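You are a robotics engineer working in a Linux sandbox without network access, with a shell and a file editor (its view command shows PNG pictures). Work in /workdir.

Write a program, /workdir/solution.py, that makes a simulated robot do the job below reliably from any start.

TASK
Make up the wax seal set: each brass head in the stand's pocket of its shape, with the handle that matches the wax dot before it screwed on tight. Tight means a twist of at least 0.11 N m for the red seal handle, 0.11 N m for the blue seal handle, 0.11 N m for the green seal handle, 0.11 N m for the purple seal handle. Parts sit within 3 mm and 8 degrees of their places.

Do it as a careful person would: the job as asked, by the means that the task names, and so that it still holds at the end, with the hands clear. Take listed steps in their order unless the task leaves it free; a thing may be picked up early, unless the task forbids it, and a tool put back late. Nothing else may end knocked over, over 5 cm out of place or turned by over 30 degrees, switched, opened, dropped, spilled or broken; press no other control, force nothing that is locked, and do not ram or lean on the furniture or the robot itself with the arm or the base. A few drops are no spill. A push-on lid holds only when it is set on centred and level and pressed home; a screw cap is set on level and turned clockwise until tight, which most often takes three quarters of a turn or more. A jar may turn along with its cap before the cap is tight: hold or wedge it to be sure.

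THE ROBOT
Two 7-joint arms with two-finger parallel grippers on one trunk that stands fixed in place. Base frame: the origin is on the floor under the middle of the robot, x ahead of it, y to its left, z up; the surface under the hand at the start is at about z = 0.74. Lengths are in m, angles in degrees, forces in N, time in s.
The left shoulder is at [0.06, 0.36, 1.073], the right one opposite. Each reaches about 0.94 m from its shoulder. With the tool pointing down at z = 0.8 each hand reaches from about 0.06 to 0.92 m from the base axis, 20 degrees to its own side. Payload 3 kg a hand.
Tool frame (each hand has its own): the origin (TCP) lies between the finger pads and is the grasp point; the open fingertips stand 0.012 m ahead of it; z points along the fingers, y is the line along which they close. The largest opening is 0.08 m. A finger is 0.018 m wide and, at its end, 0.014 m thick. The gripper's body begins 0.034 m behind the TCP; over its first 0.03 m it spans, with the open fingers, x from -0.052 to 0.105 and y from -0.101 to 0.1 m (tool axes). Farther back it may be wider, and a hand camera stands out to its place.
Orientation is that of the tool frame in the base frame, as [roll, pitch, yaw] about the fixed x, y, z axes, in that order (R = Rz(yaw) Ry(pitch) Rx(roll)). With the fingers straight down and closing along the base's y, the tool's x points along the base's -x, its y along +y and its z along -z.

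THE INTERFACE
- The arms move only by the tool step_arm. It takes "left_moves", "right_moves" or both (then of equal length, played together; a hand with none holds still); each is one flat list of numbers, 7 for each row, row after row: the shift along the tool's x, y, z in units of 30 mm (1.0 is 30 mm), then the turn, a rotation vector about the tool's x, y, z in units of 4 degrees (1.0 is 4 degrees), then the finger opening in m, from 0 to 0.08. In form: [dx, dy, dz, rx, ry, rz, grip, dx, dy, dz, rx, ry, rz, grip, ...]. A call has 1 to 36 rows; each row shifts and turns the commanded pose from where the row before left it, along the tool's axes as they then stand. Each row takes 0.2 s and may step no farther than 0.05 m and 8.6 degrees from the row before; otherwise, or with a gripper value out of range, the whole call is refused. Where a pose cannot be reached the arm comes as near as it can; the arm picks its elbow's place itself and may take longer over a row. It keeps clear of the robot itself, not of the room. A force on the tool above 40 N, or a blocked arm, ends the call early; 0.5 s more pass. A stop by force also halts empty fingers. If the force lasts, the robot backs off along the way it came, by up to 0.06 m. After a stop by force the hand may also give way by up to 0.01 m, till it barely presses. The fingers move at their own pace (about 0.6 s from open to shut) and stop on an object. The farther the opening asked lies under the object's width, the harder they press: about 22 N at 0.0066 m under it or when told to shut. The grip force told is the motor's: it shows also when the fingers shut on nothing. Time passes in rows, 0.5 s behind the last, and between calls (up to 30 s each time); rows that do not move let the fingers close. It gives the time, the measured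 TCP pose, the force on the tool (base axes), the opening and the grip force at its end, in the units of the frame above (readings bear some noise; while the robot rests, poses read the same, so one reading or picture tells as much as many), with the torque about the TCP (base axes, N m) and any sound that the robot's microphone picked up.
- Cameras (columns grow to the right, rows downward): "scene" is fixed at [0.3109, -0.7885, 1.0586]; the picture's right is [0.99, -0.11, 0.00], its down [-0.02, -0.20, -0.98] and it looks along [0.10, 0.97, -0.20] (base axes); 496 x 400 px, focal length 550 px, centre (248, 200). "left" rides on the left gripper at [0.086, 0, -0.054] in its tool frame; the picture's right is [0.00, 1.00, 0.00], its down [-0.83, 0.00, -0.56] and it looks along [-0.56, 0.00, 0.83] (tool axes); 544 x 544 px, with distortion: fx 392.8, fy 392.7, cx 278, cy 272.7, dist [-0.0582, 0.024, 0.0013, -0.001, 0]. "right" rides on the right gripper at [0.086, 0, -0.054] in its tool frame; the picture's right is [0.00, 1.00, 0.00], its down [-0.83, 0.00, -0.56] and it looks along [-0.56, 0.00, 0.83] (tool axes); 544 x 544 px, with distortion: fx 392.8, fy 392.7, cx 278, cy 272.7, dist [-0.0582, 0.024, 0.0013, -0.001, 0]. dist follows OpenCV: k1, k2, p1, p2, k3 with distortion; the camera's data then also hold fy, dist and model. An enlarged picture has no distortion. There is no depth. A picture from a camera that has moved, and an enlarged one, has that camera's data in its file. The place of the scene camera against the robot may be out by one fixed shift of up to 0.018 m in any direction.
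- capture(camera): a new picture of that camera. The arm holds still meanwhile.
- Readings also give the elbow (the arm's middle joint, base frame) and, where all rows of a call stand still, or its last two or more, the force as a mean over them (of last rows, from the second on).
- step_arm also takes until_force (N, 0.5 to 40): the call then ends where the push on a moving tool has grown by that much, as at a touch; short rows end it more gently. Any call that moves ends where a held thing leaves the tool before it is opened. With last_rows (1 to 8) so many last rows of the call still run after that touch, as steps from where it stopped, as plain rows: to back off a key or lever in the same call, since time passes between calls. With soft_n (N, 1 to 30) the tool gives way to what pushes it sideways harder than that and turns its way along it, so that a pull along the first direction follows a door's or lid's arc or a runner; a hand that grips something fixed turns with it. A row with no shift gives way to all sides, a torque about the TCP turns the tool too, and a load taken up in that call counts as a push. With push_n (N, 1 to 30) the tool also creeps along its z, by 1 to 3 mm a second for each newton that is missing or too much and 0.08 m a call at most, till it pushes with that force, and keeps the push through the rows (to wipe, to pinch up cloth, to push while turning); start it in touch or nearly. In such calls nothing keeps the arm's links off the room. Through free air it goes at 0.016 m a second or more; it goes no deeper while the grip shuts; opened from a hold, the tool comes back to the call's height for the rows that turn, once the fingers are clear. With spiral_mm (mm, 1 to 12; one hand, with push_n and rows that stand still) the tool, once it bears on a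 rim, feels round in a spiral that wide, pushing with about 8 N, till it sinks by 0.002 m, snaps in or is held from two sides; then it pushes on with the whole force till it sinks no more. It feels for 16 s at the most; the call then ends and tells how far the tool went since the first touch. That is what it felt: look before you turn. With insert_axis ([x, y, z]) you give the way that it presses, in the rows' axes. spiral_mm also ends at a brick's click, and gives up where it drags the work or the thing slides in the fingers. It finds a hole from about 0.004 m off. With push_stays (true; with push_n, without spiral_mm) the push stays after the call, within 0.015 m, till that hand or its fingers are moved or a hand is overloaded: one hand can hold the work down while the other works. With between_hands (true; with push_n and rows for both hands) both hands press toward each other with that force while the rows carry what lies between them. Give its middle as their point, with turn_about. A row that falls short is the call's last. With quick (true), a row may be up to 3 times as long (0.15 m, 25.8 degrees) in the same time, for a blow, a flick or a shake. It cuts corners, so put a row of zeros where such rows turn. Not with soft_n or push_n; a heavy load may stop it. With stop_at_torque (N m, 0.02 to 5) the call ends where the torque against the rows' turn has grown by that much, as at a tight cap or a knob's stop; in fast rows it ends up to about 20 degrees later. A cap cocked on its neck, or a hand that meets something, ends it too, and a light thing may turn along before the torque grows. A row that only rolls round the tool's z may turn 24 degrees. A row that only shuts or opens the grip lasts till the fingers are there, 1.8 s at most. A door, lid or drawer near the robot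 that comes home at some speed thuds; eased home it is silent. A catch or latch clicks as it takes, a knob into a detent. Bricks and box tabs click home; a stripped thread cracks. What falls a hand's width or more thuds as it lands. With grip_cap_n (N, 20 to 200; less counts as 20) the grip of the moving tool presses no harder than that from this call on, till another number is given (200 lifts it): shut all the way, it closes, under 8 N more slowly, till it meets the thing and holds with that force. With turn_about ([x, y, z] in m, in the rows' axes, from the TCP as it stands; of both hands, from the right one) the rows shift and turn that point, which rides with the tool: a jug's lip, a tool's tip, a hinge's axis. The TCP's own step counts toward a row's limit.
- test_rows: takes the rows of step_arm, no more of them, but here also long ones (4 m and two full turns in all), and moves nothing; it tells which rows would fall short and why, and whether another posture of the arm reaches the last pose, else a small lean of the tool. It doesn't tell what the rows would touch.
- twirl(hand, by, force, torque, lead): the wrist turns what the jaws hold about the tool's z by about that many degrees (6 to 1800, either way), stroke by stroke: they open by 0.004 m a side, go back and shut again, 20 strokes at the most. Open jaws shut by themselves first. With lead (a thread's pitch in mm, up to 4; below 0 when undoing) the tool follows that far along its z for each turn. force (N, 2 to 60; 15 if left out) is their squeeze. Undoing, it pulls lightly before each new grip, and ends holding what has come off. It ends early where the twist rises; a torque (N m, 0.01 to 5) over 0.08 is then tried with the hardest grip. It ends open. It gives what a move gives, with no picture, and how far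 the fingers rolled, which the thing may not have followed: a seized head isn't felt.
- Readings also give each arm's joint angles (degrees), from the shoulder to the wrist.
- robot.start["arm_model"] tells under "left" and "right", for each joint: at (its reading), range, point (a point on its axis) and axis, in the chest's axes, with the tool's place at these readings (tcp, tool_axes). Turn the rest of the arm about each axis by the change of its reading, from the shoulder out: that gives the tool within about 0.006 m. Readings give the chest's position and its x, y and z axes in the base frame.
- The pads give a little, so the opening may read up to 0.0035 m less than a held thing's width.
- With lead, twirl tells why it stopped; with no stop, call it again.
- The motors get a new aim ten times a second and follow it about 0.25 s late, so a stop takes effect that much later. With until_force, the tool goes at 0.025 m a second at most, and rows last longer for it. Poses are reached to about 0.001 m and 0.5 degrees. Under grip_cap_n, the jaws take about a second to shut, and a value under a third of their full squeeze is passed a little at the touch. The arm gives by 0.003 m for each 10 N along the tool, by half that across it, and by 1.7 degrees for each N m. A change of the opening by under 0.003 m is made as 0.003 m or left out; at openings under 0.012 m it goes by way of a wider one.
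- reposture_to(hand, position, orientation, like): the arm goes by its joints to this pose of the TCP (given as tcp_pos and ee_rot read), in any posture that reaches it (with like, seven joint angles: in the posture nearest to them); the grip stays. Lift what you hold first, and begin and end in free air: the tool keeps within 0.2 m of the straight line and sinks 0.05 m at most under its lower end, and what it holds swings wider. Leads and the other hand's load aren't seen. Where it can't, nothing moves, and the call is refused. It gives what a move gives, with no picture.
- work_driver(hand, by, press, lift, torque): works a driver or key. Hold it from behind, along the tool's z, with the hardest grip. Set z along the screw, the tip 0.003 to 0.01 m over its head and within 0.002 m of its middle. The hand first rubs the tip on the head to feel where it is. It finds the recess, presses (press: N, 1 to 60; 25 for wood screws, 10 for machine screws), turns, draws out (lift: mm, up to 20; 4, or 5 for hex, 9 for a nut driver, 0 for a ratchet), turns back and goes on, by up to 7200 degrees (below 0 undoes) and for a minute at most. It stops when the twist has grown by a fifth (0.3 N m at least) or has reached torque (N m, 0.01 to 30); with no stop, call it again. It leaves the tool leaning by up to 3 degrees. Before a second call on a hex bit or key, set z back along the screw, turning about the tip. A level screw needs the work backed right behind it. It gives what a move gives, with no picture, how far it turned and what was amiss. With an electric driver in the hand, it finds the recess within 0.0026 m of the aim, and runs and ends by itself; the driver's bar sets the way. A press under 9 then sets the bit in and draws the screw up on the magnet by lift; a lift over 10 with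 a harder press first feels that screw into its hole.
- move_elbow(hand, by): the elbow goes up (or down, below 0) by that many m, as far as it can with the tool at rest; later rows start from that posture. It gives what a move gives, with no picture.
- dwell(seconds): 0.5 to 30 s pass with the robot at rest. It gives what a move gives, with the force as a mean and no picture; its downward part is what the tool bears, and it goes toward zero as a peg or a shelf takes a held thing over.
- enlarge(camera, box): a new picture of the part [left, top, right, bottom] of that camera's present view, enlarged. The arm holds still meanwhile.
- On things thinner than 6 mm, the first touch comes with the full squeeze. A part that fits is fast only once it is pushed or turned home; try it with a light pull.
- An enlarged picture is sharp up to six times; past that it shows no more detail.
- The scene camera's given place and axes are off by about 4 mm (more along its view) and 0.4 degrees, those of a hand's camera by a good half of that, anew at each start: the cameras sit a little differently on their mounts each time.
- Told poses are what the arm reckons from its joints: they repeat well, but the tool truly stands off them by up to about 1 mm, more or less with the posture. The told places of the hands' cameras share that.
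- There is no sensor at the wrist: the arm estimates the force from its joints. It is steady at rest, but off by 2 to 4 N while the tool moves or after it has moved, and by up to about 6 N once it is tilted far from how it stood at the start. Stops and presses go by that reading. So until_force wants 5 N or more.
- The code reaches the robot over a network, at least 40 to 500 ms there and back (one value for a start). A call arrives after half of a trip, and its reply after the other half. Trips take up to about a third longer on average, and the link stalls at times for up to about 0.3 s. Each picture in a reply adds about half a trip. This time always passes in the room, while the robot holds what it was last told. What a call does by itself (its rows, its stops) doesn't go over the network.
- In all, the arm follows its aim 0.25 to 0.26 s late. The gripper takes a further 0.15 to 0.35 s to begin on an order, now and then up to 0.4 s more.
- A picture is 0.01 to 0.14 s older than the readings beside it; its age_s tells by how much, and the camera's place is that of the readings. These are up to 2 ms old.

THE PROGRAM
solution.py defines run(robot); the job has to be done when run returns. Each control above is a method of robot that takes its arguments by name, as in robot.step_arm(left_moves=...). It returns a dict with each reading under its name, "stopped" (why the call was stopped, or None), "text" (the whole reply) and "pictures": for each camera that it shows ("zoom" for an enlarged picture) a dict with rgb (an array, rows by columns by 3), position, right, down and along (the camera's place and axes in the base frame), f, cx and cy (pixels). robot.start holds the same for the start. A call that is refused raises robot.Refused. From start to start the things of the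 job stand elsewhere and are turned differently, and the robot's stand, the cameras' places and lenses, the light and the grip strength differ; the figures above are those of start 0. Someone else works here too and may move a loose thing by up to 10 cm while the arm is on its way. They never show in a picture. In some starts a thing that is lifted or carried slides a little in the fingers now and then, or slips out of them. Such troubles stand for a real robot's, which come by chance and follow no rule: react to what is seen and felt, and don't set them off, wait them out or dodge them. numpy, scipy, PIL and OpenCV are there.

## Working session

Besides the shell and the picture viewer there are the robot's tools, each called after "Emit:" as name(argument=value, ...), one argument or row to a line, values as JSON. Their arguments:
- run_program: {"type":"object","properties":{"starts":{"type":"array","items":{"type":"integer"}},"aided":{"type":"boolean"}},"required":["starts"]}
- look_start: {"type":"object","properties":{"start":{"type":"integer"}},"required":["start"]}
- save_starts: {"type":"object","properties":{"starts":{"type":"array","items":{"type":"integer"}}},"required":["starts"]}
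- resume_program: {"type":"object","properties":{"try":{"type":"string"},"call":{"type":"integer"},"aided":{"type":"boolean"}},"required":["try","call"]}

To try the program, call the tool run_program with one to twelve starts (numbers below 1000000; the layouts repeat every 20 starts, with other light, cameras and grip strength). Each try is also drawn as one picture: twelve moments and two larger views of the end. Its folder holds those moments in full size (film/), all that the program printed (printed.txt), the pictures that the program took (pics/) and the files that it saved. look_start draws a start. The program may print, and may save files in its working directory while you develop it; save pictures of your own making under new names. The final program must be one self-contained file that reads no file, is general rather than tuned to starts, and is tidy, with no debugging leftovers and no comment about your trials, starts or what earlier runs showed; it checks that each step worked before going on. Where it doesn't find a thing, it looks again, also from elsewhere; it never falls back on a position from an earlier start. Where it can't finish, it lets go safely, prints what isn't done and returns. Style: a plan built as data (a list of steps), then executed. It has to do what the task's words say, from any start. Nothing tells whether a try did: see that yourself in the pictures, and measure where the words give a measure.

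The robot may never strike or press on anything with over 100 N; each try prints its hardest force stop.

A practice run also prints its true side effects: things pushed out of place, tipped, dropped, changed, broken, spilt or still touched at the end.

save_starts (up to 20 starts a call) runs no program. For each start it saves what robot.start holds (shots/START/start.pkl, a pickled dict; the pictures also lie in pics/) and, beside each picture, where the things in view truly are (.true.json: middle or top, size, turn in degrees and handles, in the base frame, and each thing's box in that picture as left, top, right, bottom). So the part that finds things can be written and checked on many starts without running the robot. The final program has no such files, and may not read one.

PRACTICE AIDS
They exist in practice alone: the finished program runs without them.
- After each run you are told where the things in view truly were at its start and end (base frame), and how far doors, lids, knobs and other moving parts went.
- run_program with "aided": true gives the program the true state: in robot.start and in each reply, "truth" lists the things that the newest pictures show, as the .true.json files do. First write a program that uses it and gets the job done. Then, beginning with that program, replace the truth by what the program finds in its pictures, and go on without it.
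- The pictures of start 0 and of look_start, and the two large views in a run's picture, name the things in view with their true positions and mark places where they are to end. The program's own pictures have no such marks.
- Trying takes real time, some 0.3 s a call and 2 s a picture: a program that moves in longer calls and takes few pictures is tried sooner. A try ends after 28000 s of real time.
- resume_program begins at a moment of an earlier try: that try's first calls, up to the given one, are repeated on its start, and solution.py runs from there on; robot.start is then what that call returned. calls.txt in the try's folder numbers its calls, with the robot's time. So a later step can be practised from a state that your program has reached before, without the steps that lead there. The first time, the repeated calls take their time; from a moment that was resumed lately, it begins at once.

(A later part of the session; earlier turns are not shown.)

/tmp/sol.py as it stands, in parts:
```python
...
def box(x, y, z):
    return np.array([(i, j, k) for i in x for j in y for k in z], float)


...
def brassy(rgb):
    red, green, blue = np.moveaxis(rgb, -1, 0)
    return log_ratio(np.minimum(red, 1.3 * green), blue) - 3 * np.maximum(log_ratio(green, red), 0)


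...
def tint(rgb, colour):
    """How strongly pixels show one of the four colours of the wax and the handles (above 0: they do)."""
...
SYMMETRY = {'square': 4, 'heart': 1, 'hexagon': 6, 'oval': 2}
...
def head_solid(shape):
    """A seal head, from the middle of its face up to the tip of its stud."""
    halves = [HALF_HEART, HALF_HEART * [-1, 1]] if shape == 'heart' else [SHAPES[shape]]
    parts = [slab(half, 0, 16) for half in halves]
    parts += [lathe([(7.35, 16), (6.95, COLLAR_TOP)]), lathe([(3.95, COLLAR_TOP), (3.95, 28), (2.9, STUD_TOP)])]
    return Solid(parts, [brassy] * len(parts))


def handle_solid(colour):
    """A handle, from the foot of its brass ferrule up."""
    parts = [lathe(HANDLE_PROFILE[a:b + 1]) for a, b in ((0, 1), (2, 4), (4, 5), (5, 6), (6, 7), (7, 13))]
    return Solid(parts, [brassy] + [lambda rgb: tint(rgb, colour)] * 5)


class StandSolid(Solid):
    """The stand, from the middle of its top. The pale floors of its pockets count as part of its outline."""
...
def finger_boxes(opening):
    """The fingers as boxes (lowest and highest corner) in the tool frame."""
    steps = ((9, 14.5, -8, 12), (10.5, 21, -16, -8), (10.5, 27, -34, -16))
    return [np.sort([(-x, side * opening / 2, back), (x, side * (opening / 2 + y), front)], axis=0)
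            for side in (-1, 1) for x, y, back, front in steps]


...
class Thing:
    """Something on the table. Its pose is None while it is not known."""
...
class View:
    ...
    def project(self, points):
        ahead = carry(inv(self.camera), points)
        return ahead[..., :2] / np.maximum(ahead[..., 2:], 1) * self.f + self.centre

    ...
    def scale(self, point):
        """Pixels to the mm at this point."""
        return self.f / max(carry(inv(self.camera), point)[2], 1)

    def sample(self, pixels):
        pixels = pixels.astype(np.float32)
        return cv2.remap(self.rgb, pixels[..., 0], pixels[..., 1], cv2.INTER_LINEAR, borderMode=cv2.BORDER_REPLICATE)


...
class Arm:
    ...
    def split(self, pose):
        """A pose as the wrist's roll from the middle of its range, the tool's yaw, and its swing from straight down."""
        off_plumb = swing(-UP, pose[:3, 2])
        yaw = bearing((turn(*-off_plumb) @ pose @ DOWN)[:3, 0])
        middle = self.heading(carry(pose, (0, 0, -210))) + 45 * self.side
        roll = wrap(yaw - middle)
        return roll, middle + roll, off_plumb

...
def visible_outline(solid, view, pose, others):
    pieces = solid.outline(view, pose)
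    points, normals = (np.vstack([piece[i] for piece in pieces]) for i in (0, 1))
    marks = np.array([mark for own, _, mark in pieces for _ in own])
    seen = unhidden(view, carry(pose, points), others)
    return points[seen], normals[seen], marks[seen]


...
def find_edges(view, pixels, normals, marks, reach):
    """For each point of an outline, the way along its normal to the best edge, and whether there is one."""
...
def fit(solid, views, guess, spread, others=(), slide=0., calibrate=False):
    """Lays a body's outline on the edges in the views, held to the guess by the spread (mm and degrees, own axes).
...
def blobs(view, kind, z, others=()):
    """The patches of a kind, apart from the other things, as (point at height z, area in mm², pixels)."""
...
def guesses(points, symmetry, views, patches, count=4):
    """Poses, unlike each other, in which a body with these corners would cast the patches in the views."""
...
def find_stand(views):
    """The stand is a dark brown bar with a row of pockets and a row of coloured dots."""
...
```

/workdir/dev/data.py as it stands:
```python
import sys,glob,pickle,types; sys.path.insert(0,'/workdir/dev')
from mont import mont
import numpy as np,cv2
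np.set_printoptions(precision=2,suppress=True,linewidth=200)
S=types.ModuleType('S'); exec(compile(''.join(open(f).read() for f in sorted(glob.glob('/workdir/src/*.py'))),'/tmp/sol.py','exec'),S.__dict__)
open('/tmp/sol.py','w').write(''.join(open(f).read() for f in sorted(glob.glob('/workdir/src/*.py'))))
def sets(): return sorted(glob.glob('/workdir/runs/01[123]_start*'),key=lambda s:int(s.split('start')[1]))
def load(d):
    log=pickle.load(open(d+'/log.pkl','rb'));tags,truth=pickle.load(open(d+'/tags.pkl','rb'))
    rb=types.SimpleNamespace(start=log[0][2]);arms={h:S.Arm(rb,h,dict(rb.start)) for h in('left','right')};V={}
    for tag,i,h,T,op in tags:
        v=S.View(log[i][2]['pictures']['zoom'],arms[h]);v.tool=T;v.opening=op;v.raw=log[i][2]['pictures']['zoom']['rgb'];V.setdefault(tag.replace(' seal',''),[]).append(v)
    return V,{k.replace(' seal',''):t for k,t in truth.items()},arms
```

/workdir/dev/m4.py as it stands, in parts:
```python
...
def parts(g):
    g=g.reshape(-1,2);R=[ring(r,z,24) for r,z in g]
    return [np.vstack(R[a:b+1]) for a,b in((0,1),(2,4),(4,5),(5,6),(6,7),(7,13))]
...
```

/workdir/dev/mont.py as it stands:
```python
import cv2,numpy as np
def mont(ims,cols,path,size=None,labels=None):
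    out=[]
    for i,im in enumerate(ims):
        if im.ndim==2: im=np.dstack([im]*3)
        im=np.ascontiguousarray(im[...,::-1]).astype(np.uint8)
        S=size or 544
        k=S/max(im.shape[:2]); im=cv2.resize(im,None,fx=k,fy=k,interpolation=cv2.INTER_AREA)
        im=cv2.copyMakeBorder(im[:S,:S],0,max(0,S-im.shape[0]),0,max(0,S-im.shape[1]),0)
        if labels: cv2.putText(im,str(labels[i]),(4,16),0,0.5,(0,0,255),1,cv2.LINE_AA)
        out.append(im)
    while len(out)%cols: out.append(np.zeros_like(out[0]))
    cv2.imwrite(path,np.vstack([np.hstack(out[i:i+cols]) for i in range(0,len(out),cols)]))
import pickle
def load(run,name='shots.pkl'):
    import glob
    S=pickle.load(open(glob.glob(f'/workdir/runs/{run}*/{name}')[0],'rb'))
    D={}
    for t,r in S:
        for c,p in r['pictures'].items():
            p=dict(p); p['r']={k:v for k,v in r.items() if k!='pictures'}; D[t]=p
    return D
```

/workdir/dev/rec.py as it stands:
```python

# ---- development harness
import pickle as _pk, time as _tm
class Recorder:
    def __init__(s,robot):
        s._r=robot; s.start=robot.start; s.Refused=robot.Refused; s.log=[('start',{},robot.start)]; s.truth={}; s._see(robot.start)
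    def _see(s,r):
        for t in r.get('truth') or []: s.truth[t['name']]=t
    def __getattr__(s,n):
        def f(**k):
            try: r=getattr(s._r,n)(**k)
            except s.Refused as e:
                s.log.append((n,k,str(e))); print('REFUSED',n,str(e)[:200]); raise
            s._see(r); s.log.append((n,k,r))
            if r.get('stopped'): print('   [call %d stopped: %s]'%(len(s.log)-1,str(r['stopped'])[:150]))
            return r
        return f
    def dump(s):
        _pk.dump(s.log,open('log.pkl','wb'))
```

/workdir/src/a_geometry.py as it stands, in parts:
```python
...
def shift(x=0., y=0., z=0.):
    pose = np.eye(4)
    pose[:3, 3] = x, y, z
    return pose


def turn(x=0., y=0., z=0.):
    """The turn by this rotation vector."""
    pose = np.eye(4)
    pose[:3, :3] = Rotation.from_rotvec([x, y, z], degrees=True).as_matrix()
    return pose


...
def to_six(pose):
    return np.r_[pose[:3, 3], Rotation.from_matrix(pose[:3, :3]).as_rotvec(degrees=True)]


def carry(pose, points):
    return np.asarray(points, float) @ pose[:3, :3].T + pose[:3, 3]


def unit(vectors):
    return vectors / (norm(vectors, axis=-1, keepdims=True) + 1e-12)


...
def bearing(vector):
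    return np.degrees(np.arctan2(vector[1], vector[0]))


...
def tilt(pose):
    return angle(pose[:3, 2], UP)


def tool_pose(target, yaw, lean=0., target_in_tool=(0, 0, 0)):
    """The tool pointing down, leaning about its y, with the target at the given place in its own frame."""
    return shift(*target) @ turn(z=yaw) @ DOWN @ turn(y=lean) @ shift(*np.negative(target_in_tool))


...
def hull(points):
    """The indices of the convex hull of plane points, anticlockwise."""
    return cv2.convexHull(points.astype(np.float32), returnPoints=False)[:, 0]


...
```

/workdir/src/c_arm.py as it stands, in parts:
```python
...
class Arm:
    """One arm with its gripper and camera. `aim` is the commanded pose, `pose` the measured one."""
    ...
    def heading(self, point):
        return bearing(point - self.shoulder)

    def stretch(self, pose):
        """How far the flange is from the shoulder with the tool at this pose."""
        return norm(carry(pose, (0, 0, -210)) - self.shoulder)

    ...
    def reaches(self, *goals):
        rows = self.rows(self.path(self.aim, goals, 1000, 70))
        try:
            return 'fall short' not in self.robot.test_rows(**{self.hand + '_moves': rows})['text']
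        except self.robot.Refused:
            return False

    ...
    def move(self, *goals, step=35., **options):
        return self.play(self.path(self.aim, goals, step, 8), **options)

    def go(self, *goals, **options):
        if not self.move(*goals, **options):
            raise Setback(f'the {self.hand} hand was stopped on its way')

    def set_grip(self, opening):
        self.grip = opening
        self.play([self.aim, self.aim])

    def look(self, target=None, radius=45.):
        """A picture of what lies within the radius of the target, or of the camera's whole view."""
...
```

```bash
cd /workdir/dev && cat > t2.py <<'E'
from data import *
import time,sys
HS={s:S.head_solid(s) for s in S.SHAPES};NS={c:S.handle_solid(c) for c in S.COLOURS}
def draw(v,solid,P,others=()):
    im=v.raw.copy();p,n,m=S.visible_outline(solid,v,P,others)
    for q in v.project(S.carry(P,p)): cv2.circle(im,tuple(np.round(q).astype(int)),1,(255,0,255),-1)
    return im
if __name__=='__main__':
  ims=[]
  for d in sets():
    V,T,A=load(d);P=S.find_stand(V['survey'])
    for h,a in A.items(): Q,s=S.fit(S.StandSolid(),[v for v in V['stand'] if v.arm is a],P,(6,6,.7,4,4,4),slide=12,calibrate=True)
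    stand=S.Thing('stand',S.StandSolid(),Q)
    C={k:np.array(t['centre'])*1e3 for k,t in T.items() if k.endswith(' head') or k.endswith(' handle')}
    line=[]
    for kind,z in [('brass',762)]+[(c,820) for c in S.COLOURS]:
        B=[(p,a) for v in V['survey'] for p,a,_ in S.blobs(v,kind,z)]
        keys=[k for k in C if (k.endswith('head') if kind=='brass' else k.startswith(kind))];used=set()
        for k in keys:
            n=[i for i,(p,a) in enumerate(B) if S.norm((p-C[k])[:2])<20];used|=set(n)
            line.append(k[:3]+':'+','.join('%d/%d'%(B[i][1],S.norm((B[i][0]-C[k])[:2])) for i in n))
        line.append('X%s['%kind[:3]+' '.join('%d@%d'%(a,p[0]) for i,(p,a) in enumerate(B) if i not in used and p[0]<880 and a>(150 if kind=='brass' else 400))+']')
    print(d[-2:],' '.join(line))
    out=[]
    for k in C:
        vs=V[k];head=k.endswith('head');kind='brass' if head else k.split()[0];t0=time.time()
        pat=[min([b for b in S.blobs(v,kind,C[k][2]) if b[1]>150],key=lambda b:S.norm(b[0]-C[k]))[2] for v in vs]
        res=[]
        for n,sol in (HS.items() if head else [(kind,NS[kind])]):
            for g in S.guesses(sol.points if head else np.vstack(sol.parts[1:]),S.SYMMETRY.get(n,0),vs,pat,4 if head else 2):
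                p,s=S.fit(sol,vs,g,(3,3,3,10,10,10),[stand]);res.append((s,n,p,sol))
        res.sort(key=lambda r:-r[0]);s,n,p,sol=res[0];s2=max([r[0] for r in res if r[1]!=n or S.norm(S.to_six(S.inv(p)@r[2])[3:])>15 and n=='heart']+[0])
        e=S.carry(p,(0,0,15 if head else 39.5))-C[k];m=360/S.SYMMETRY.get(n,1)
        out.append('%s%s %.2f/%.2f e%.1f z%.1f t%.1f(%d) y%.1f'%('' if n==k.split()[0] else '!!!!',n[:3],s,s2,S.norm(e[:2]),e[2],S.tilt(p),T[k]['tilt'],(S.bearing(p[:3,0])-T[k]['yaw']+m/2)%m-m/2 if head else 0))
        if s<.8: ims+=[draw(v,sol,p,[stand]) for v in vs]
    print('    ',' | '.join(sorted(out,key=lambda s:'/0.00' in s)))
  if ims: mont(ims[:18],6,'../v/a.png',310)
E
time python3 t2.py
```

```text
t0 squ:595/8,309/5,439/11 hea:515/2 hex:464/5,383/6 ova:472/0,433/1 Xbra[] red:830/2,590/3 Xred[4170@802 2322@808 4164@801 2169@805] blu:945/4,572/1 Xblu[7144@640 863@783 877@783] gre:921/3,513/1 Xgre[1550@685 1619@684] pur:609/2,491/2 Xpur[]
     !!!!hex 0.38/0.30 e7.8 z1.5 t34.9(90) y6.2 | hea 0.91/0.40 e1.6 z0.1 t1.7(0) y0.1 | hex 0.93/0.67 e0.4 z-0.2 t90.4(90) y0.0 | ova 0.93/0.36 e0.9 z0.5 t0.2(0) y-0.0 | red 0.39/0.00 e8.8 z2.7 t19.9(0) y0.0 | blu 0.90/0.00 e1.0 z-0.4 t0.4(0) y0.0 | gre 0.41/0.00 e6.7 z3.1 t16.8(0) y0.0 | pur 0.30/0.00 e4.9 z13.3 t29.5(0) y0.0
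t1 squ:45/16,526/1,536/2 hea:70/2,36/18,566/2,282/10 hex:505/1,433/1,414/8 ova:584/5,417/5,559/6 Xbra[] red:854/2,634/3 Xred[4971@797 3136@807 4993@797 592@825 2923@803 2597@816 3755@813] blu:1037/2,606/1 Xblu[7935@635 569@767] gre:749/1,540/1 Xgre[926@676 1550@673 1428@672] pur:782/1,566/2 Xpur[451@826 1301@827 1458@828]
     squ 0.98/0.46 e0.5 z-0.0 t0.6(0) y0.4 | hea 0.97/0.43 e1.1 z-0.1 t0.4(0) y0.4 | hex 0.97/0.45 e0.6 z-0.1 t0.1(0) y0.3 | ova 0.99/0.44 e0.8 z-0.8 t27.0(27) y0.1 | red 0.33/0.00 e6.3 z2.9 t14.8(0) y0.0 | blu 0.94/0.00 e0.9 z-0.7 t0.3(0) y0.0 | gre 0.29/0.00 e6.0 z3.1 t16.6(0) y0.0 | pur 0.94/0.00 e0.9 z0.0 t0.2(0) y0.0
22 squ:370/0,389/1 hea:452/3,653/4,527/2 hex:376/1,393/1 ova:470/1,377/1 Xbra[] red:861/3,878/2 Xred[] blu:881/4,620/2 Xblu[6858@789 1129@805 987@806] gre:796/5,734/2 Xgre[926@713 1754@709] pur:703/2,690/2 Xpur[]
     squ 0.99/0.49 e0.5 z-0.1 t0.8(0) y0.1 | hea 0.97/0.42 e0.8 z0.4 t0.3(0) y0.9 | hex 0.98/0.37 e0.6 z-0.1 t0.2(0) y-0.2 | ova 0.99/0.41 e0.6 z-0.0 t0.3(0) y-0.1 | red 0.96/0.00 e0.8 z0.0 t0.1(0) y0.0 | blu 0.91/0.00 e1.2 z-0.5 t0.2(0) y0.0 | gre 0.94/0.00 e0.7 z0.3 t0.2(0) y0.0 | pur 0.93/0.00 e0.1 z0.3 t0.1(0) y0.0
24 squ:391/1,490/4,476/2 hea:459/0,479/1 hex:41/3,430/1 ova:430/1,394/2 Xbra[] red:899/1,661/2 Xred[4888@776 4266@785 4831@776 507@824 4254@785] blu:898/7,661/1 Xblu[8323@640 914@723 943@723] gre:939/3,540/1 Xgre[1176@625 1376@625] pur:906/0,610/2 Xpur[]
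     squ 0.97/0.50 e0.7 z0.4 t0.3(0) y0.7 | hea 0.98/0.45 e1.7 z0.2 t0.2(0) y-0.0 | hex 0.98/0.44 e0.2 z-0.0 t0.3(0) y-0.2 | ova 0.96/0.39 e0.9 z-0.0 t0.2(0) y0.1 | red 0.34/0.00 e7.2 z7.1 t23.4(0) y0.0 | blu 0.87/0.00 e1.3 z-1.1 t0.2(0) y0.0 | gre 0.84/0.00 e1.1 z-1.0 t0.1(0) y0.0 | pur 0.32/0.00 e7.8 z4.6 t20.1(0) y0.0
25 squ:59/3,516/2 hea:540/4,754/2,659/4 hex:571/5,532/5,186/15 ova:650/2,597/9,638/3 Xbra[] red:916/2,618/1 Xred[4648@761 4443@773 5165@757 1157@806 4451@774 589@778] blu:268/8,622/2,21/18 Xblu[7943@617 809@719 857@718] gre:313/6,553/1 Xgre[1063@622 1701@620 1698@621] pur:521/5,439/4 Xpur[488@815 1173@775 569@815 988@776 611@815]
     squ 0.99/0.46 e0.5 z-0.1 t0.4(0) y-0.1 | hea 0.99/0.45 e2.0 z0.4 t0.2(0) y0.2 | hex 0.93/0.49 e0.5 z-0.5 t46.0(46) y20.9 | ova 0.96/0.38 e1.2 z0.3 t0.3(0) y-0.1 | red 0.32/0.00 e9.9 z12.5 t36.4(0) y0.0 | blu 0.92/0.00 e0.7 z-0.3 t0.2(0) y0.0 | gre 0.32/0.00 e11.5 z13.2 t39.5(0) y0.0 | pur 0.25/0.00 e9.3 z10.0 t29.8(0) y0.0
26 squ:476/3,192/13,536/3 hea:556/6,562/5 hex:378/4,442/0 ova:413/8,445/0,565/2 Xbra[] red:805/3,639/4 Xred[680@831 817@830] blu:712/4,549/1 Xblu[2754@681 405@831] gre:925/4,563/3 Xgre[1668@741 1701@740] pur:662/3,560/3 Xpur[]
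     squ 1.00/0.49 e0.6 z0.3 t0.4(0) y1.5 | hea 0.97/0.46 e1.6 z-0.3 t29.9(30) y-0.3 | hex 0.98/0.40 e0.4 z0.0 t0.3(0) y-0.2 | ova 0.97/0.38 e0.3 z0.5 t0.2(0) y-0.8 | red 0.33/0.00 e7.6 z4.6 t21.1(0) y0.0 | blu 0.91/0.00 e0.5 z-0.0 t0.4(0) y0.0 | gre 0.93/0.00 e0.6 z-0.1 t0.5(0) y0.0 | pur 0.30/0.00 e6.8 z6.3 t19.8(0) y0.0
29 squ:491/4,534/5 hea:373/5,552/1 hex:612/2,455/0 ova:101/4,65/16,507/0,690/4 Xbra[204@626] red:759/0,614/3 Xred[4830@786 3295@796 4860@787 3140@793] blu:991/1,606/2 Xblu[8087@630 714@753 833@759] gre:921/0,531/1 Xgre[1678@658 1678@659] pur:758/2,589/4 Xpur[1173@810 1377@813]
     squ 0.97/0.58 e0.4 z0.4 t27.2(27) y0.5 | hea 0.98/0.48 e0.9 z0.1 t0.3(0) y0.2 | hex 0.99/0.43 e0.7 z-0.2 t0.3(0) y0.4 | ova 0.99/0.37 e0.5 z0.2 t0.3(0) y0.6 | red 0.37/0.00 e3.6 z8.0 t19.7(0) y0.0 | blu 0.87/0.00 e0.3 z0.2 t0.3(0) y0.0 | gre 0.91/0.00 e0.4 z-0.4 t0.1(0) y0.0 | pur 0.30/0.00 e3.8 z11.0 t25.2(0) y0.0
31 squ:461/8 hea:578/2,525/2 hex:502/7 ova:468/1,101/15,499/2 Xbra[155@657] red:625/3,655/5 Xred[] blu:676/0,691/2 Xblu[8310@779] gre:801/0,790/1 Xgre[1351@778 1579@777] pur:481/1,544/6 Xpur[]
     squ 0.97/0.60 e1.3 z0.2 t35.9(36) y0.8 | hea 0.97/0.48 e1.8 z-0.1 t0.5(0) y0.1 | hex 0.97/0.54 e0.4 z-0.0 t26.9(27) y0.1 | ova 0.64/0.39 e0.6 z-1.3 t0.6(0) y-1.1 | red 0.32/0.00 e6.9 z6.0 t22.5(0) y0.0 | blu 0.69/0.00 e0.6 z-0.9 t0.3(0) y0.0 | gre 0.63/0.00 e0.8 z-0.4 t0.3(0) y0.0 | pur 0.28/0.00 e8.4 z9.6 t30.1(0) y0.0
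33 squ:501/1,363/1 hea:655/2,425/2 hex:460/5,383/1 ova:502/3,401/1 Xbra[] red:735/1,737/3 Xred[] blu:721/1,670/1 Xblu[8448@779 729@828 610@828] gre:799/1,758/0 Xgre[706@738 1729@734] pur:534/1,631/3 Xpur[]
     squ 0.91/0.45 e0.7 z-0.8 t1.5(0) y0.1 | hea 0.99/0.44 e0.7 z-0.5 t0.6(0) y-0.1 | hex 0.98/0.45 e0.6 z-0.7 t0.4(0) y0.4 | ova 0.99/0.42 e0.6 z-0.7 t0.3(0) y-0.2 | red 0.31/0.00 e5.4 z2.3 t15.5(0) y0.0 | blu 0.94/0.00 e0.4 z-0.5 t0.2(0) y0.0 | gre 0.32/0.00 e6.0 z3.0 t16.1(0) y0.0 | pur 0.29/0.00 e6.0 z6.5 t19.9(0) y0.0
35 squ:578/1,395/2 hea:583/7,480/7 hex:418/2,442/2,431/10 ova:216/5,476/2 Xbra[] red:627/2,712/6,577/14 Xred[1625@817 1252@826 1056@827 1769@820 1597@830 1763@821] blu:633/2,709/3 Xblu[7511@757 479@765 820@771] gre:646/2,726/3 Xgre[503@679 1640@675] pur:530/2,836/3 Xpur[579@833 1232@832]
     squ 0.97/0.43 e0.5 z-0.1 t0.5(0) y-0.0 | hea 0.96/0.49 e1.2 z-0.4 t22.0(22) y0.5 | hex 0.98/0.44 e0.5 z-0.9 t0.1(0) y0.9 | ova 0.95/0.41 e0.6 z-0.2 t0.3(0) y0.9 | red 0.38/0.00 e7.2 z0.7 t14.1(0) y0.0 | blu 0.88/0.00 e1.2 z-0.9 t0.1(0) y0.0 | gre 0.88/0.00 e1.1 z-0.5 t0.3(0) y0.0 | pur 0.95/0.00 e0.9 z0.1 t0.2(0) y0.0
37 squ:400/2,435/1 hea:91/17,545/5,257/9 hex:570/0,441/0 ova:499/0,494/2 Xbra[] red:762/1,614/2 Xred[1026@823 1110@823 512@830] blu:696/0,531/1 Xblu[2876@672 708@821 679@820] gre:689/0,534/1 Xgre[1573@724 1606@724] pur:644/0,526/1 Xpur[]
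     squ 1.00/0.51 e0.3 z0.9 t0.2(0) y-0.1 | hea 0.97/0.56 e1.0 z-1.0 t26.2(26) y-0.1 | hex 1.00/0.46 e1.0 z-0.8 t0.6(0) y-0.7 | ova 0.97/0.44 e0.4 z-0.5 t0.4(0) y0.2 | red 0.32/0.00 e8.2 z3.7 t20.9(0) y0.0 | blu 0.85/0.00 e0.8 z-0.9 t0.3(0) y0.0 | gre 0.74/0.00 e1.2 z-1.3 t0.1(0) y0.0 | pur 0.32/0.00 e5.3 z4.0 t16.2(0) y0.0
38 squ:611/3,462/0 hea:654/1,518/3,698/5 hex:533/1,531/2 ova:612/1,453/0 Xbra[] red:644/2,682/5 Xred[] blu:729/0,580/2 Xblu[7905@733] gre:761/0,636/2 Xgre[1007@743 1668@741] pur:507/0,573/4 Xpur[]
     squ 0.99/0.48 e0.4 z-0.4 t0.6(0) y0.5 | hea 1.00/0.43 e1.1 z0.0 t0.4(0) y-0.1 | hex 0.99/0.32 e0.3 z-0.2 t0.2(0) y0.1 | ova 0.96/0.45 e0.3 z0.1 t0.2(0) y0.3 | red 0.36/0.00 e9.5 z2.1 t19.7(0) y0.0 | blu 0.94/0.00 e0.9 z-0.7 t0.2(0) y0.0 | gre 0.26/0.00 e6.2 z3.6 t17.0(0) y0.0 | pur 0.28/0.00 e5.3 z12.4 t29.1(0) y0.0
real	1m18.348s
user	1m38.773s
sys	0m0.813s
```

```bash
cd /workdir/dev && cat > t3.py <<'E'
from data import *
ims=[]
for d in [sets()[i] for i in (0,4,9)]:
    V,T,A=load(d)
    for k in ['red handle','green handle','purple handle']+(['square head'] if not ims else ['heart head']):
        v=V[k][0];kind='brass' if 'head' in k else k.split()[0]
        f=S.brassy(v.rgb)-.5 if kind=='brass' else S.tint(v.rgb,kind)
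        g=np.clip(f*255,0,255);im=np.dstack([g,g,g]);im[f>.3,2]=0
        ims+=[v.raw,im]
mont(ims,8,'../v/a.png',230)
V,T,A=load(sets()[0]);mont([v.raw for v in V['square head']],2,'../v/b.png',400)
E
python3 t3.py
```

```text
(no output)
```

View /workdir/v/a.png

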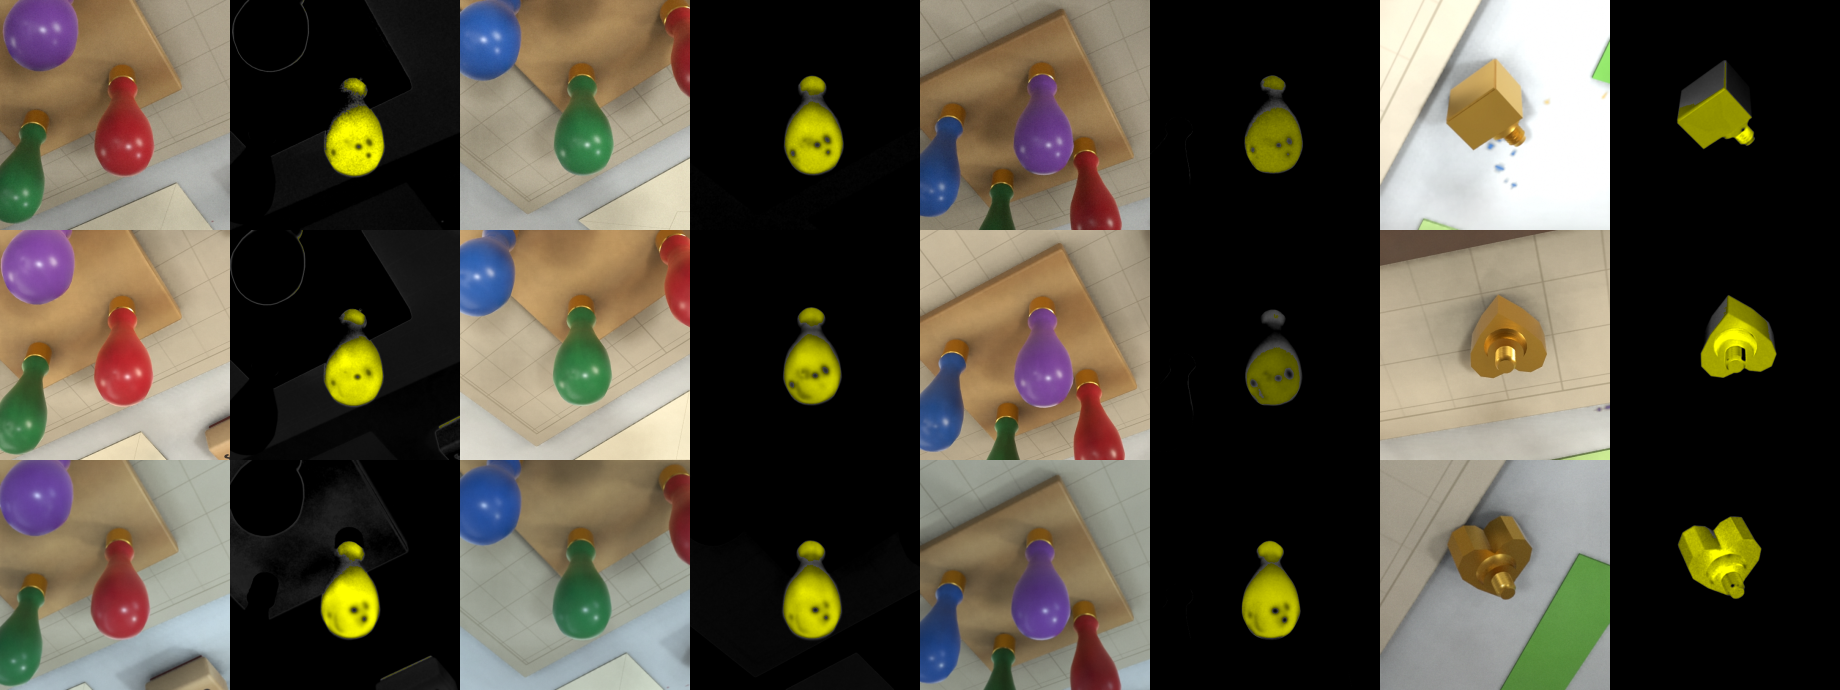

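View /workdir/v/b.png

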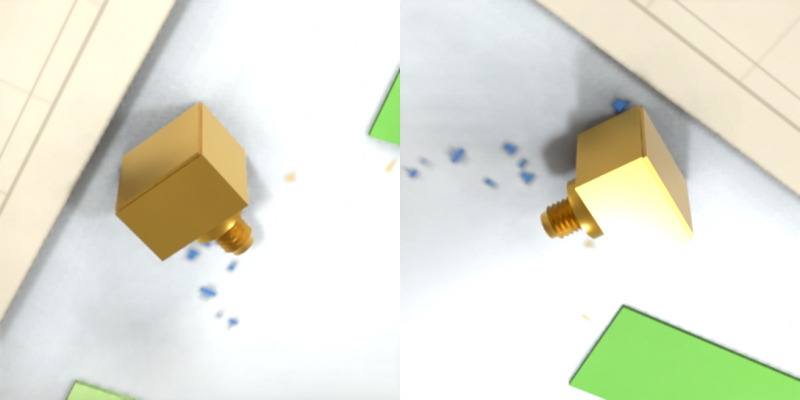

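```bash
cd /workdir && cat > dev/side.py <<'E'
def run(robot):
    R=Recorder(robot); rd=dict(robot.start); tags=[]
    arms={h:Arm(R,h,rd) for h in('left','right')};L,Rt=arms['left'],arms['right']
    def shot(a,tag,T,*z):
        if not a.reaches(T): print('no reach',tag,a.hand,round(a.stretch(T))); return
        ok=a.move(T,step=45); a.look(*z); tags.append((tag,len(R.log)-1,a.hand,a.pose,a.opening))
    try:
        Rt.go(Rt.rest)
        S=np.array([478,-16,775.]);az=L.heading(S)
        for dy,lean,p in ((-75,0,(-60,0,170)),(0,22,(-50,0,150)),(85,0,(-60,0,170)),(180,25,(-50,0,150))):
            shot(L,'stand',tool_pose(S,az-dy,lean,p))
        for n,P,yaw in (('red',(529,-243,800),-80),('purple',(466,-237,800),-105)):
            shot(L,n,tool_pose(P,yaw,-42,(86-0.563*220,0,-54+.826*220)),P,48)
        L.go(tool_pose((500,250,960),-90,-50,(86,0,-54)))
        Rt.go(tool_pose((500,0,940),90));Rt.set_grip(36)
        shot(L,'fing',L.aim,(500,0,960),60);tags.append(('rt',len(R.log)-1,'right',Rt.pose,Rt.opening))
        shot(L,'fing2',L.aim,(500,0,1000),130)
        Rt.go(tool_pose((500,-60,940),0))
        shot(L,'fing3',L.aim,(500,-60,1010),150);tags.append(('rt',len(R.log)-1,'right',Rt.pose,Rt.opening))
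    finally:
        R.dump();_pk.dump((tags,R.truth),open('tags.pkl','wb'))
E
cat src/a_geometry.py src/c_arm.py dev/rec.py dev/side.py > solution.py
```

```text
(no output)
```

Emit:
run_program(
  starts=[20],
)

```text
start 20: the program ran to its end; ended at 43 s after 32 calls; force stops 0; side effects: none; picture: runs/013_start20/film.png
truly, at the start (base frame, m): wax seal stand middle [0.478, -0.016, 0.762], turned -102.0 degrees; square seal head middle [0.683, 0.167, 0.751], turned 61.0 degrees; heart seal head middle [0.451, 0.262, 0.764], turned -81.0 degrees; hexagon seal head middle [0.67, 0.046, 0.753], turned 81.0 degrees; oval seal head middle [0.615, 0.242, 0.764], turned 159.0 degrees; red seal handle middle [0.529, -0.243, 0.8], turned 174.0 degrees; blue seal handle middle [0.459, -0.301, 0.8], turned 174.0 degrees; green seal handle middle [0.523, -0.307, 0.8], turned 174.0 degrees; purple seal handle middle [0.466, -0.237, 0.8], turned 174.0 degrees; rubber stamp middle [0.691, -0.197, 0.753], turned -89.0 degrees; handle peg holder middle [0.494, -0.272, 0.76], turned -96.0 degrees; rubber stamp middle [0.758, -0.133, 0.753], turned -95.0 degrees; envelope middle [0.697, -0.348, 0.741], turned -94.0 degrees; beige project mat middle [0.518, -0.038, 0.744], turned -96.0 degrees; card scrap middle [0.724, 0.242, 0.741], turned -176.0 degrees; open ink pad middle [0.872, -0.195, 0.747], turned -96.0 degrees
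truly, at the end (base frame, m): wax seal stand middle [0.478, -0.016, 0.762], turned -102.0 degrees; square seal head middle [0.683, 0.167, 0.751], turned 61.0 degrees; heart seal head middle [0.451, 0.262, 0.764], turned -81.0 degrees; hexagon seal head middle [0.67, 0.046, 0.753], turned 81.0 degrees; oval seal head middle [0.615, 0.242, 0.764], turned 159.0 degrees; red seal handle middle [0.529, -0.243, 0.8], turned 174.0 degrees; blue seal handle middle [0.459, -0.301, 0.8], turned 174.0 degrees; green seal handle middle [0.523, -0.307, 0.8], turned 174.0 degrees; purple seal handle middle [0.466, -0.237, 0.8], turned 174.0 degrees; beige project mat middle [0.518, -0.038, 0.744], turned -96.0 degrees; handle peg holder middle [0.494, -0.272, 0.76], turned -96.0 degrees; rubber stamp middle [0.691, -0.197, 0.753], turned -89.0 degrees; rubber stamp middle [0.758, -0.133, 0.753], turned -95.0 degrees; card blank middle [0.744, 0.039, 0.741], turned -92.0 degrees; card scrap middle [0.724, 0.242, 0.741], turned -176.0 degrees; envelope middle [0.697, -0.348, 0.741], turned -94.0 degrees
truly, parts that move: envelopes drawer slides from 0 (shut) to 304 (open) mm: 0 at the start, 0 to 0 on the way, 0 at the end
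```

```bash
cd /workdir/dev && sed -i 's/01\[123\]_start/01[12]_start/' data.py && cat > t4.py <<'E'
from data import *
V,T,A=load('/workdir/runs/013_start20')
Q,s=S.fit(S.StandSolid(),V['stand'],S.shift(478,-16,775)@S.turn(z=-102),(6,6,.7,4,4,4),slide=12,calibrate=True);print(s,Q[:3,3])
def rect(v,O,ex,ez,xs,zs):
    g=O+xs[None,:,None]*ex+zs[:,None,None]*ez;return v.sample(v.project(g))
ims=[]
for n,P in (('red',(529,-243,761)),('purple',(466,-237,761))):
    v=V[n][0];sol=S.handle_solid(n);p,s=S.fit(sol,[v],S.shift(*P),(.6,.6,.5,.3,.3,.1),slide=5);print(s,p[:3,3])
    im=v.raw.copy();pts,_,_=S.visible_outline(sol,v,p,())
    for q in v.project(S.carry(p,pts)): cv2.circle(im,tuple(np.round(q).astype(int)),1,(0,255,255),-1)
    ims.append(im)
for v,t in ((V['fing'][0],V['rt'][0]),(V['fing3'][0],V['rt'][1])):
    im=v.raw.copy()
    for b in S.finger_boxes(t.opening)+S.BODY_BOXES:
        px=v.project(S.carry(t.tool,S.box(*b.T)));cv2.polylines(im,[px[S.hull(px)].round().astype(np.int32)],True,(255,0,0),1)
    ims.append(im)
mont(ims,2,'../v/a.png',640)
E
python3 t4.py
```

```text
0.89944576405384 [478.46 -16.44 775.12]
0.9292452830188679 [ 530.25 -242.9   761.55]
0.9389671361502347 [ 466.46 -237.09  761.46]
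```

View /workdir/v/a.png

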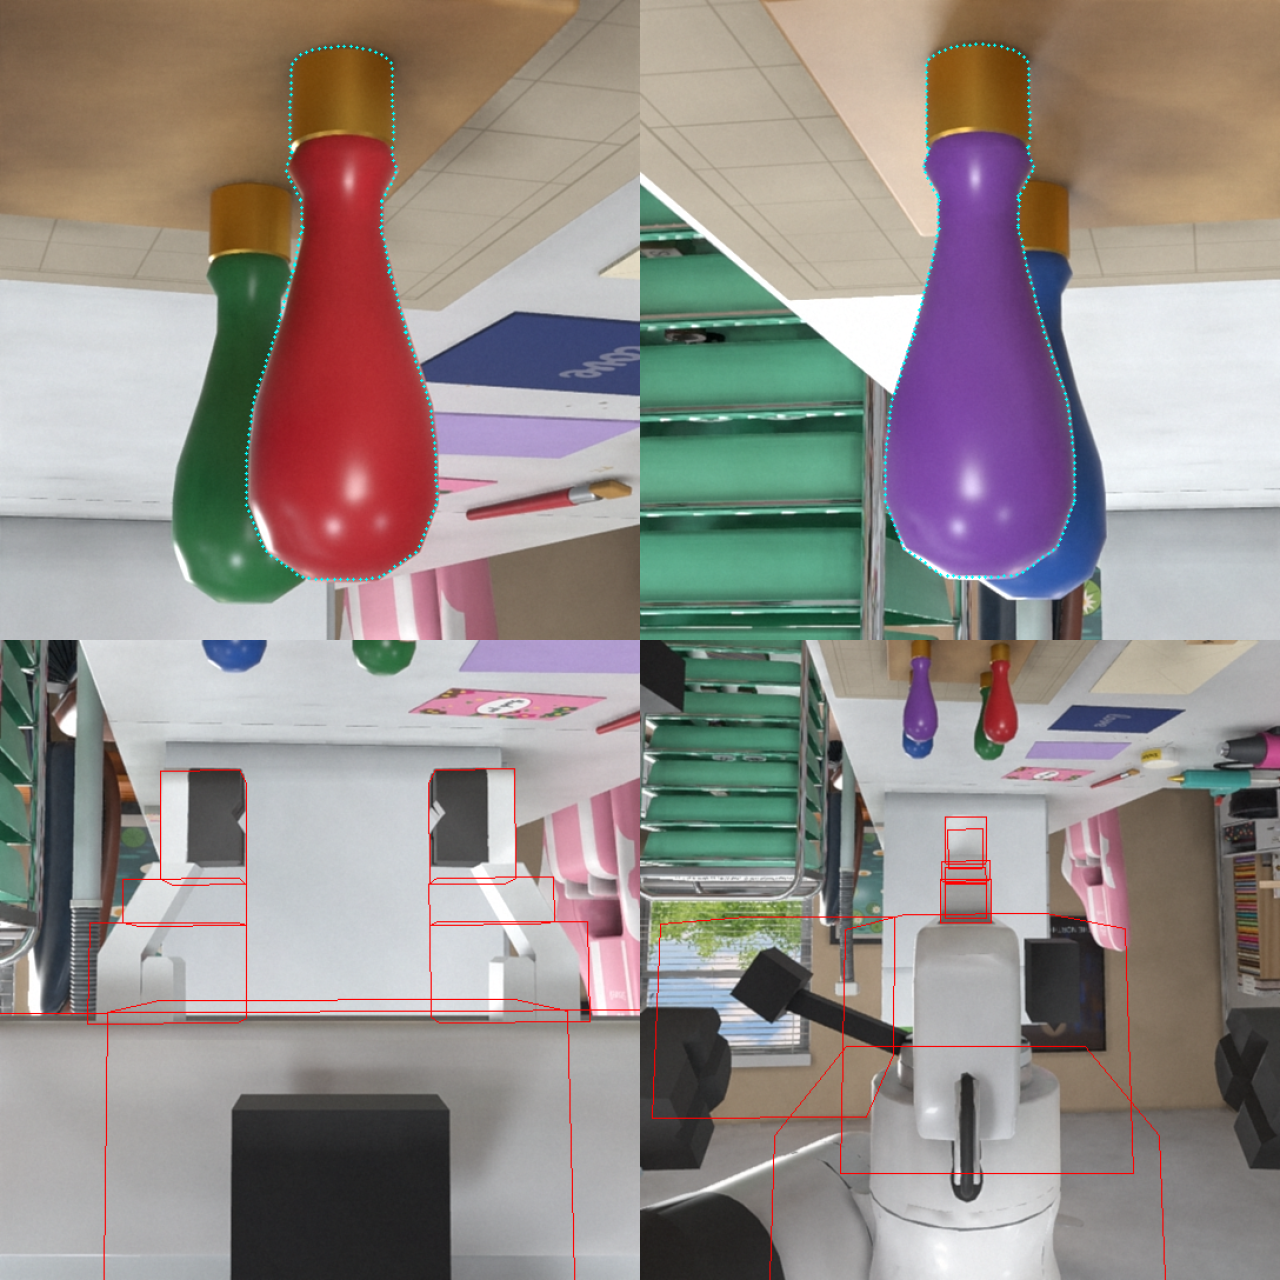

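```bash
cd /workdir/dev && cat > t5.py <<'E'
from data import *
G=[]
for d in ['/workdir/runs/013_start20']+sets()[1:11:2]:
    V,T,A=load(d)
    side='013' in d
    P=S.shift(478,-16,775)@S.turn(z=-102) if side else S.find_stand(V['survey'])
    for h,a in A.items():
        vs=[v for v in V['stand'] if v.arm is a]
        if len(vs)>2: S.fit(S.StandSolid(),vs,P,(6,6,.7,4,4,4),slide=12,calibrate=True)
    if side: G+=[(n,V[n],S.shift(*P),8) for n,P in (('red',(529,-243,761)),('purple',(466,-237,761)))]
    elif '31' not in d: G+=[(c,V[c+' handle'],S.shift(*np.array(T[c+' handle']['centre'][:2])*1e3,761),1) for c in S.COLOURS]
g0=np.array(S.HANDLE_PROFILE,float);g=g0.copy();ng=g.size
def mk(g,c): S.HANDLE_PROFILE=[tuple(x) for x in g];return S.handle_solid(c)
for it in range(6):
    H=np.diag(np.tile([1/.5**2,1/1.**2],len(g)));H[1,1]=1e6;b=-H@(g-g0).ravel();sh=[];zz=[]
    for c,vs,P0,w in G:
        sol=mk(g,c);P,s=S.fit(sol,vs,P0,(3,3,1,.3,.3,.1),slide=5);sh.append(s);zz.append(P[2,3]-761)
        for v in vs:
            p,n,m=S.visible_outline(sol,v,P,());W=S.carry(P,p);px=v.project(W);sc=v.scale(W.mean(0));o,ok=S.find_edges(v,px,n,m,sc*.8);o/=sc
            a=S.carry(S.inv(v.camera),W);own=np.c_[n,-(n*a[:,:2]).sum(1)/a[:,2]]@(S.inv(v.camera)@P)[:3,:3];nr=(own[:,:2]*S.unit(p[:,:2])).sum(1)
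            k=np.clip(np.searchsorted(g[:,1],p[:,2])-1,0,len(g)-2);t=(p[:,2]-g[k,1])/(g[k+1,1]-g[k,1]);J=np.zeros((len(p),ng+3));i=np.arange(len(p))
            J[i,2*k]=nr*(1-t);J[i,2*k+2]=nr*t;J[i,2*k+1]=own[:,2]*(1-t);J[i,2*k+3]=own[:,2]*t;J[:,ng:]=own
            wt=w*ok/(1+(o/.15)**2)/.5**2;A_=J.T@(J*wt[:,None]);B_=J.T@(wt*o);K=A_[:ng,ng:]@np.linalg.inv(A_[ng:,ng:]+np.eye(3)*4)
            H+=A_[:ng,:ng]-K@A_[ng:,:ng];b+=B_[:ng]-K@B_[ng:]
    g+=np.linalg.solve(H,b).reshape(-1,2);g[:,1]=np.maximum.accumulate(g[:,1]+np.arange(len(g))*1e-4);print(np.mean(sh),np.array(zz[:2]),np.mean(zz[2:]))
print([tuple(x) for x in g.round(2).tolist()])
E
python3 t5.py
```

```text
0.915602526949431 [0.66 0.54] -0.8537673260554612
0.9364286837454768 [0.77 0.62] -0.6319361998566961
0.9440881971811321 [0.89 0.78] -0.3782918319813362
0.9504482298021322 [1.03 0.92] -0.17320401658187023
0.9490749757012529 [1.11 0.99] 0.0002503338809916045/workdir/dev/t5.py:21: RuntimeWarning: divide by zero encountered in divide
  k=np.clip(np.searchsorted(g[:,1],p[:,2])-1,0,len(g)-2);t=(p[:,2]-g[k,1])/(g[k+1,1]-g[k,1]);J=np.zeros((len(p),ng+3));i=np.arange(len(p))
/workdir/dev/t5.py:23: RuntimeWarning: invalid value encountered in matmul
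  wt=w*ok/(1+(o/.15)**2)/.5**2;A_=J.T@(J*wt[:,None]);B_=J.T@(wt*o);K=A_[:ng,ng:]@np.linalg.inv(A_[ng:,ng:]+np.eye(3)*4)
/workdir/dev/t5.py:24: RuntimeWarning: invalid value encountered in matmul
  H+=A_[:ng,:ng]-K@A_[ng:,:ng];b+=B_[:ng]-K@B_[ng:]
Traceback (most recent call last):
  File "/workdir/dev/t5.py", line 17, in <module>
    sol=mk(g,c);P,s=S.fit(sol,vs,P0,(3,3,1,.3,.3,.1),slide=5);sh.append(s);zz.append(P[2,3]-761)
  File "/workdir/dev/t5.py", line 13, in mk
    def mk(g,c): S.HANDLE_PROFILE=[tuple(x) for x in g];return S.handle_solid(c)
                                                               ~~~~~~~~~~~~~~^^^
  File "/tmp/sol.py", line 213, in handle_solid
    return Solid(parts, [brassy] + [lambda rgb: tint(rgb, colour)] * 5)
  File "/tmp/sol.py", line 139, in __init__
    self.faces = [np.unique(ConvexHull(part).equations.round(3), axis=0) for part in parts]
                            ~~~~~~~~~~^^^^^^
  File "scipy/spatial/_qhull.pyx", line 2492, in scipy.spatial._qhull.ConvexHull.__init__
  File "scipy/spatial/_qhull.pyx", line 284, in scipy.spatial._qhull._Qhull.__init__
ValueError: Points cannot contain NaN
```

```bash
cd /workdir/dev && sed -i 's/^g0=np.array(S.HANDLE_PROFILE,float)/g0=np.array(S.HANDLE_PROFILE[:-1],float)/; s/range(6)/range(5)/' t5.py && python3 t5.py
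```

```text
0.915602526949431 [0.66 0.54] -0.8537673260554612
0.9364286837454768 [0.77 0.62] -0.6319361998566748
0.9433739136589328 [0.91 0.77] -0.38112042694766046
0.9506088536553305 [1.05 0.88] -0.1661167452086545
0.9488554731235518 [1.17 1.01] 0.0038349333840557165
[(7.82, 0.0), (7.88, 13.2), (7.47, 14.2), (8.5, 16.88), (6.07, 21.2), (6.07, 26.99), (7.22, 32.62), (9.78, 42.57), (13.02, 53.39), (13.72, 60.5), (13.72, 67.46), (11.31, 74.12), (5.8, 78.23)]
```

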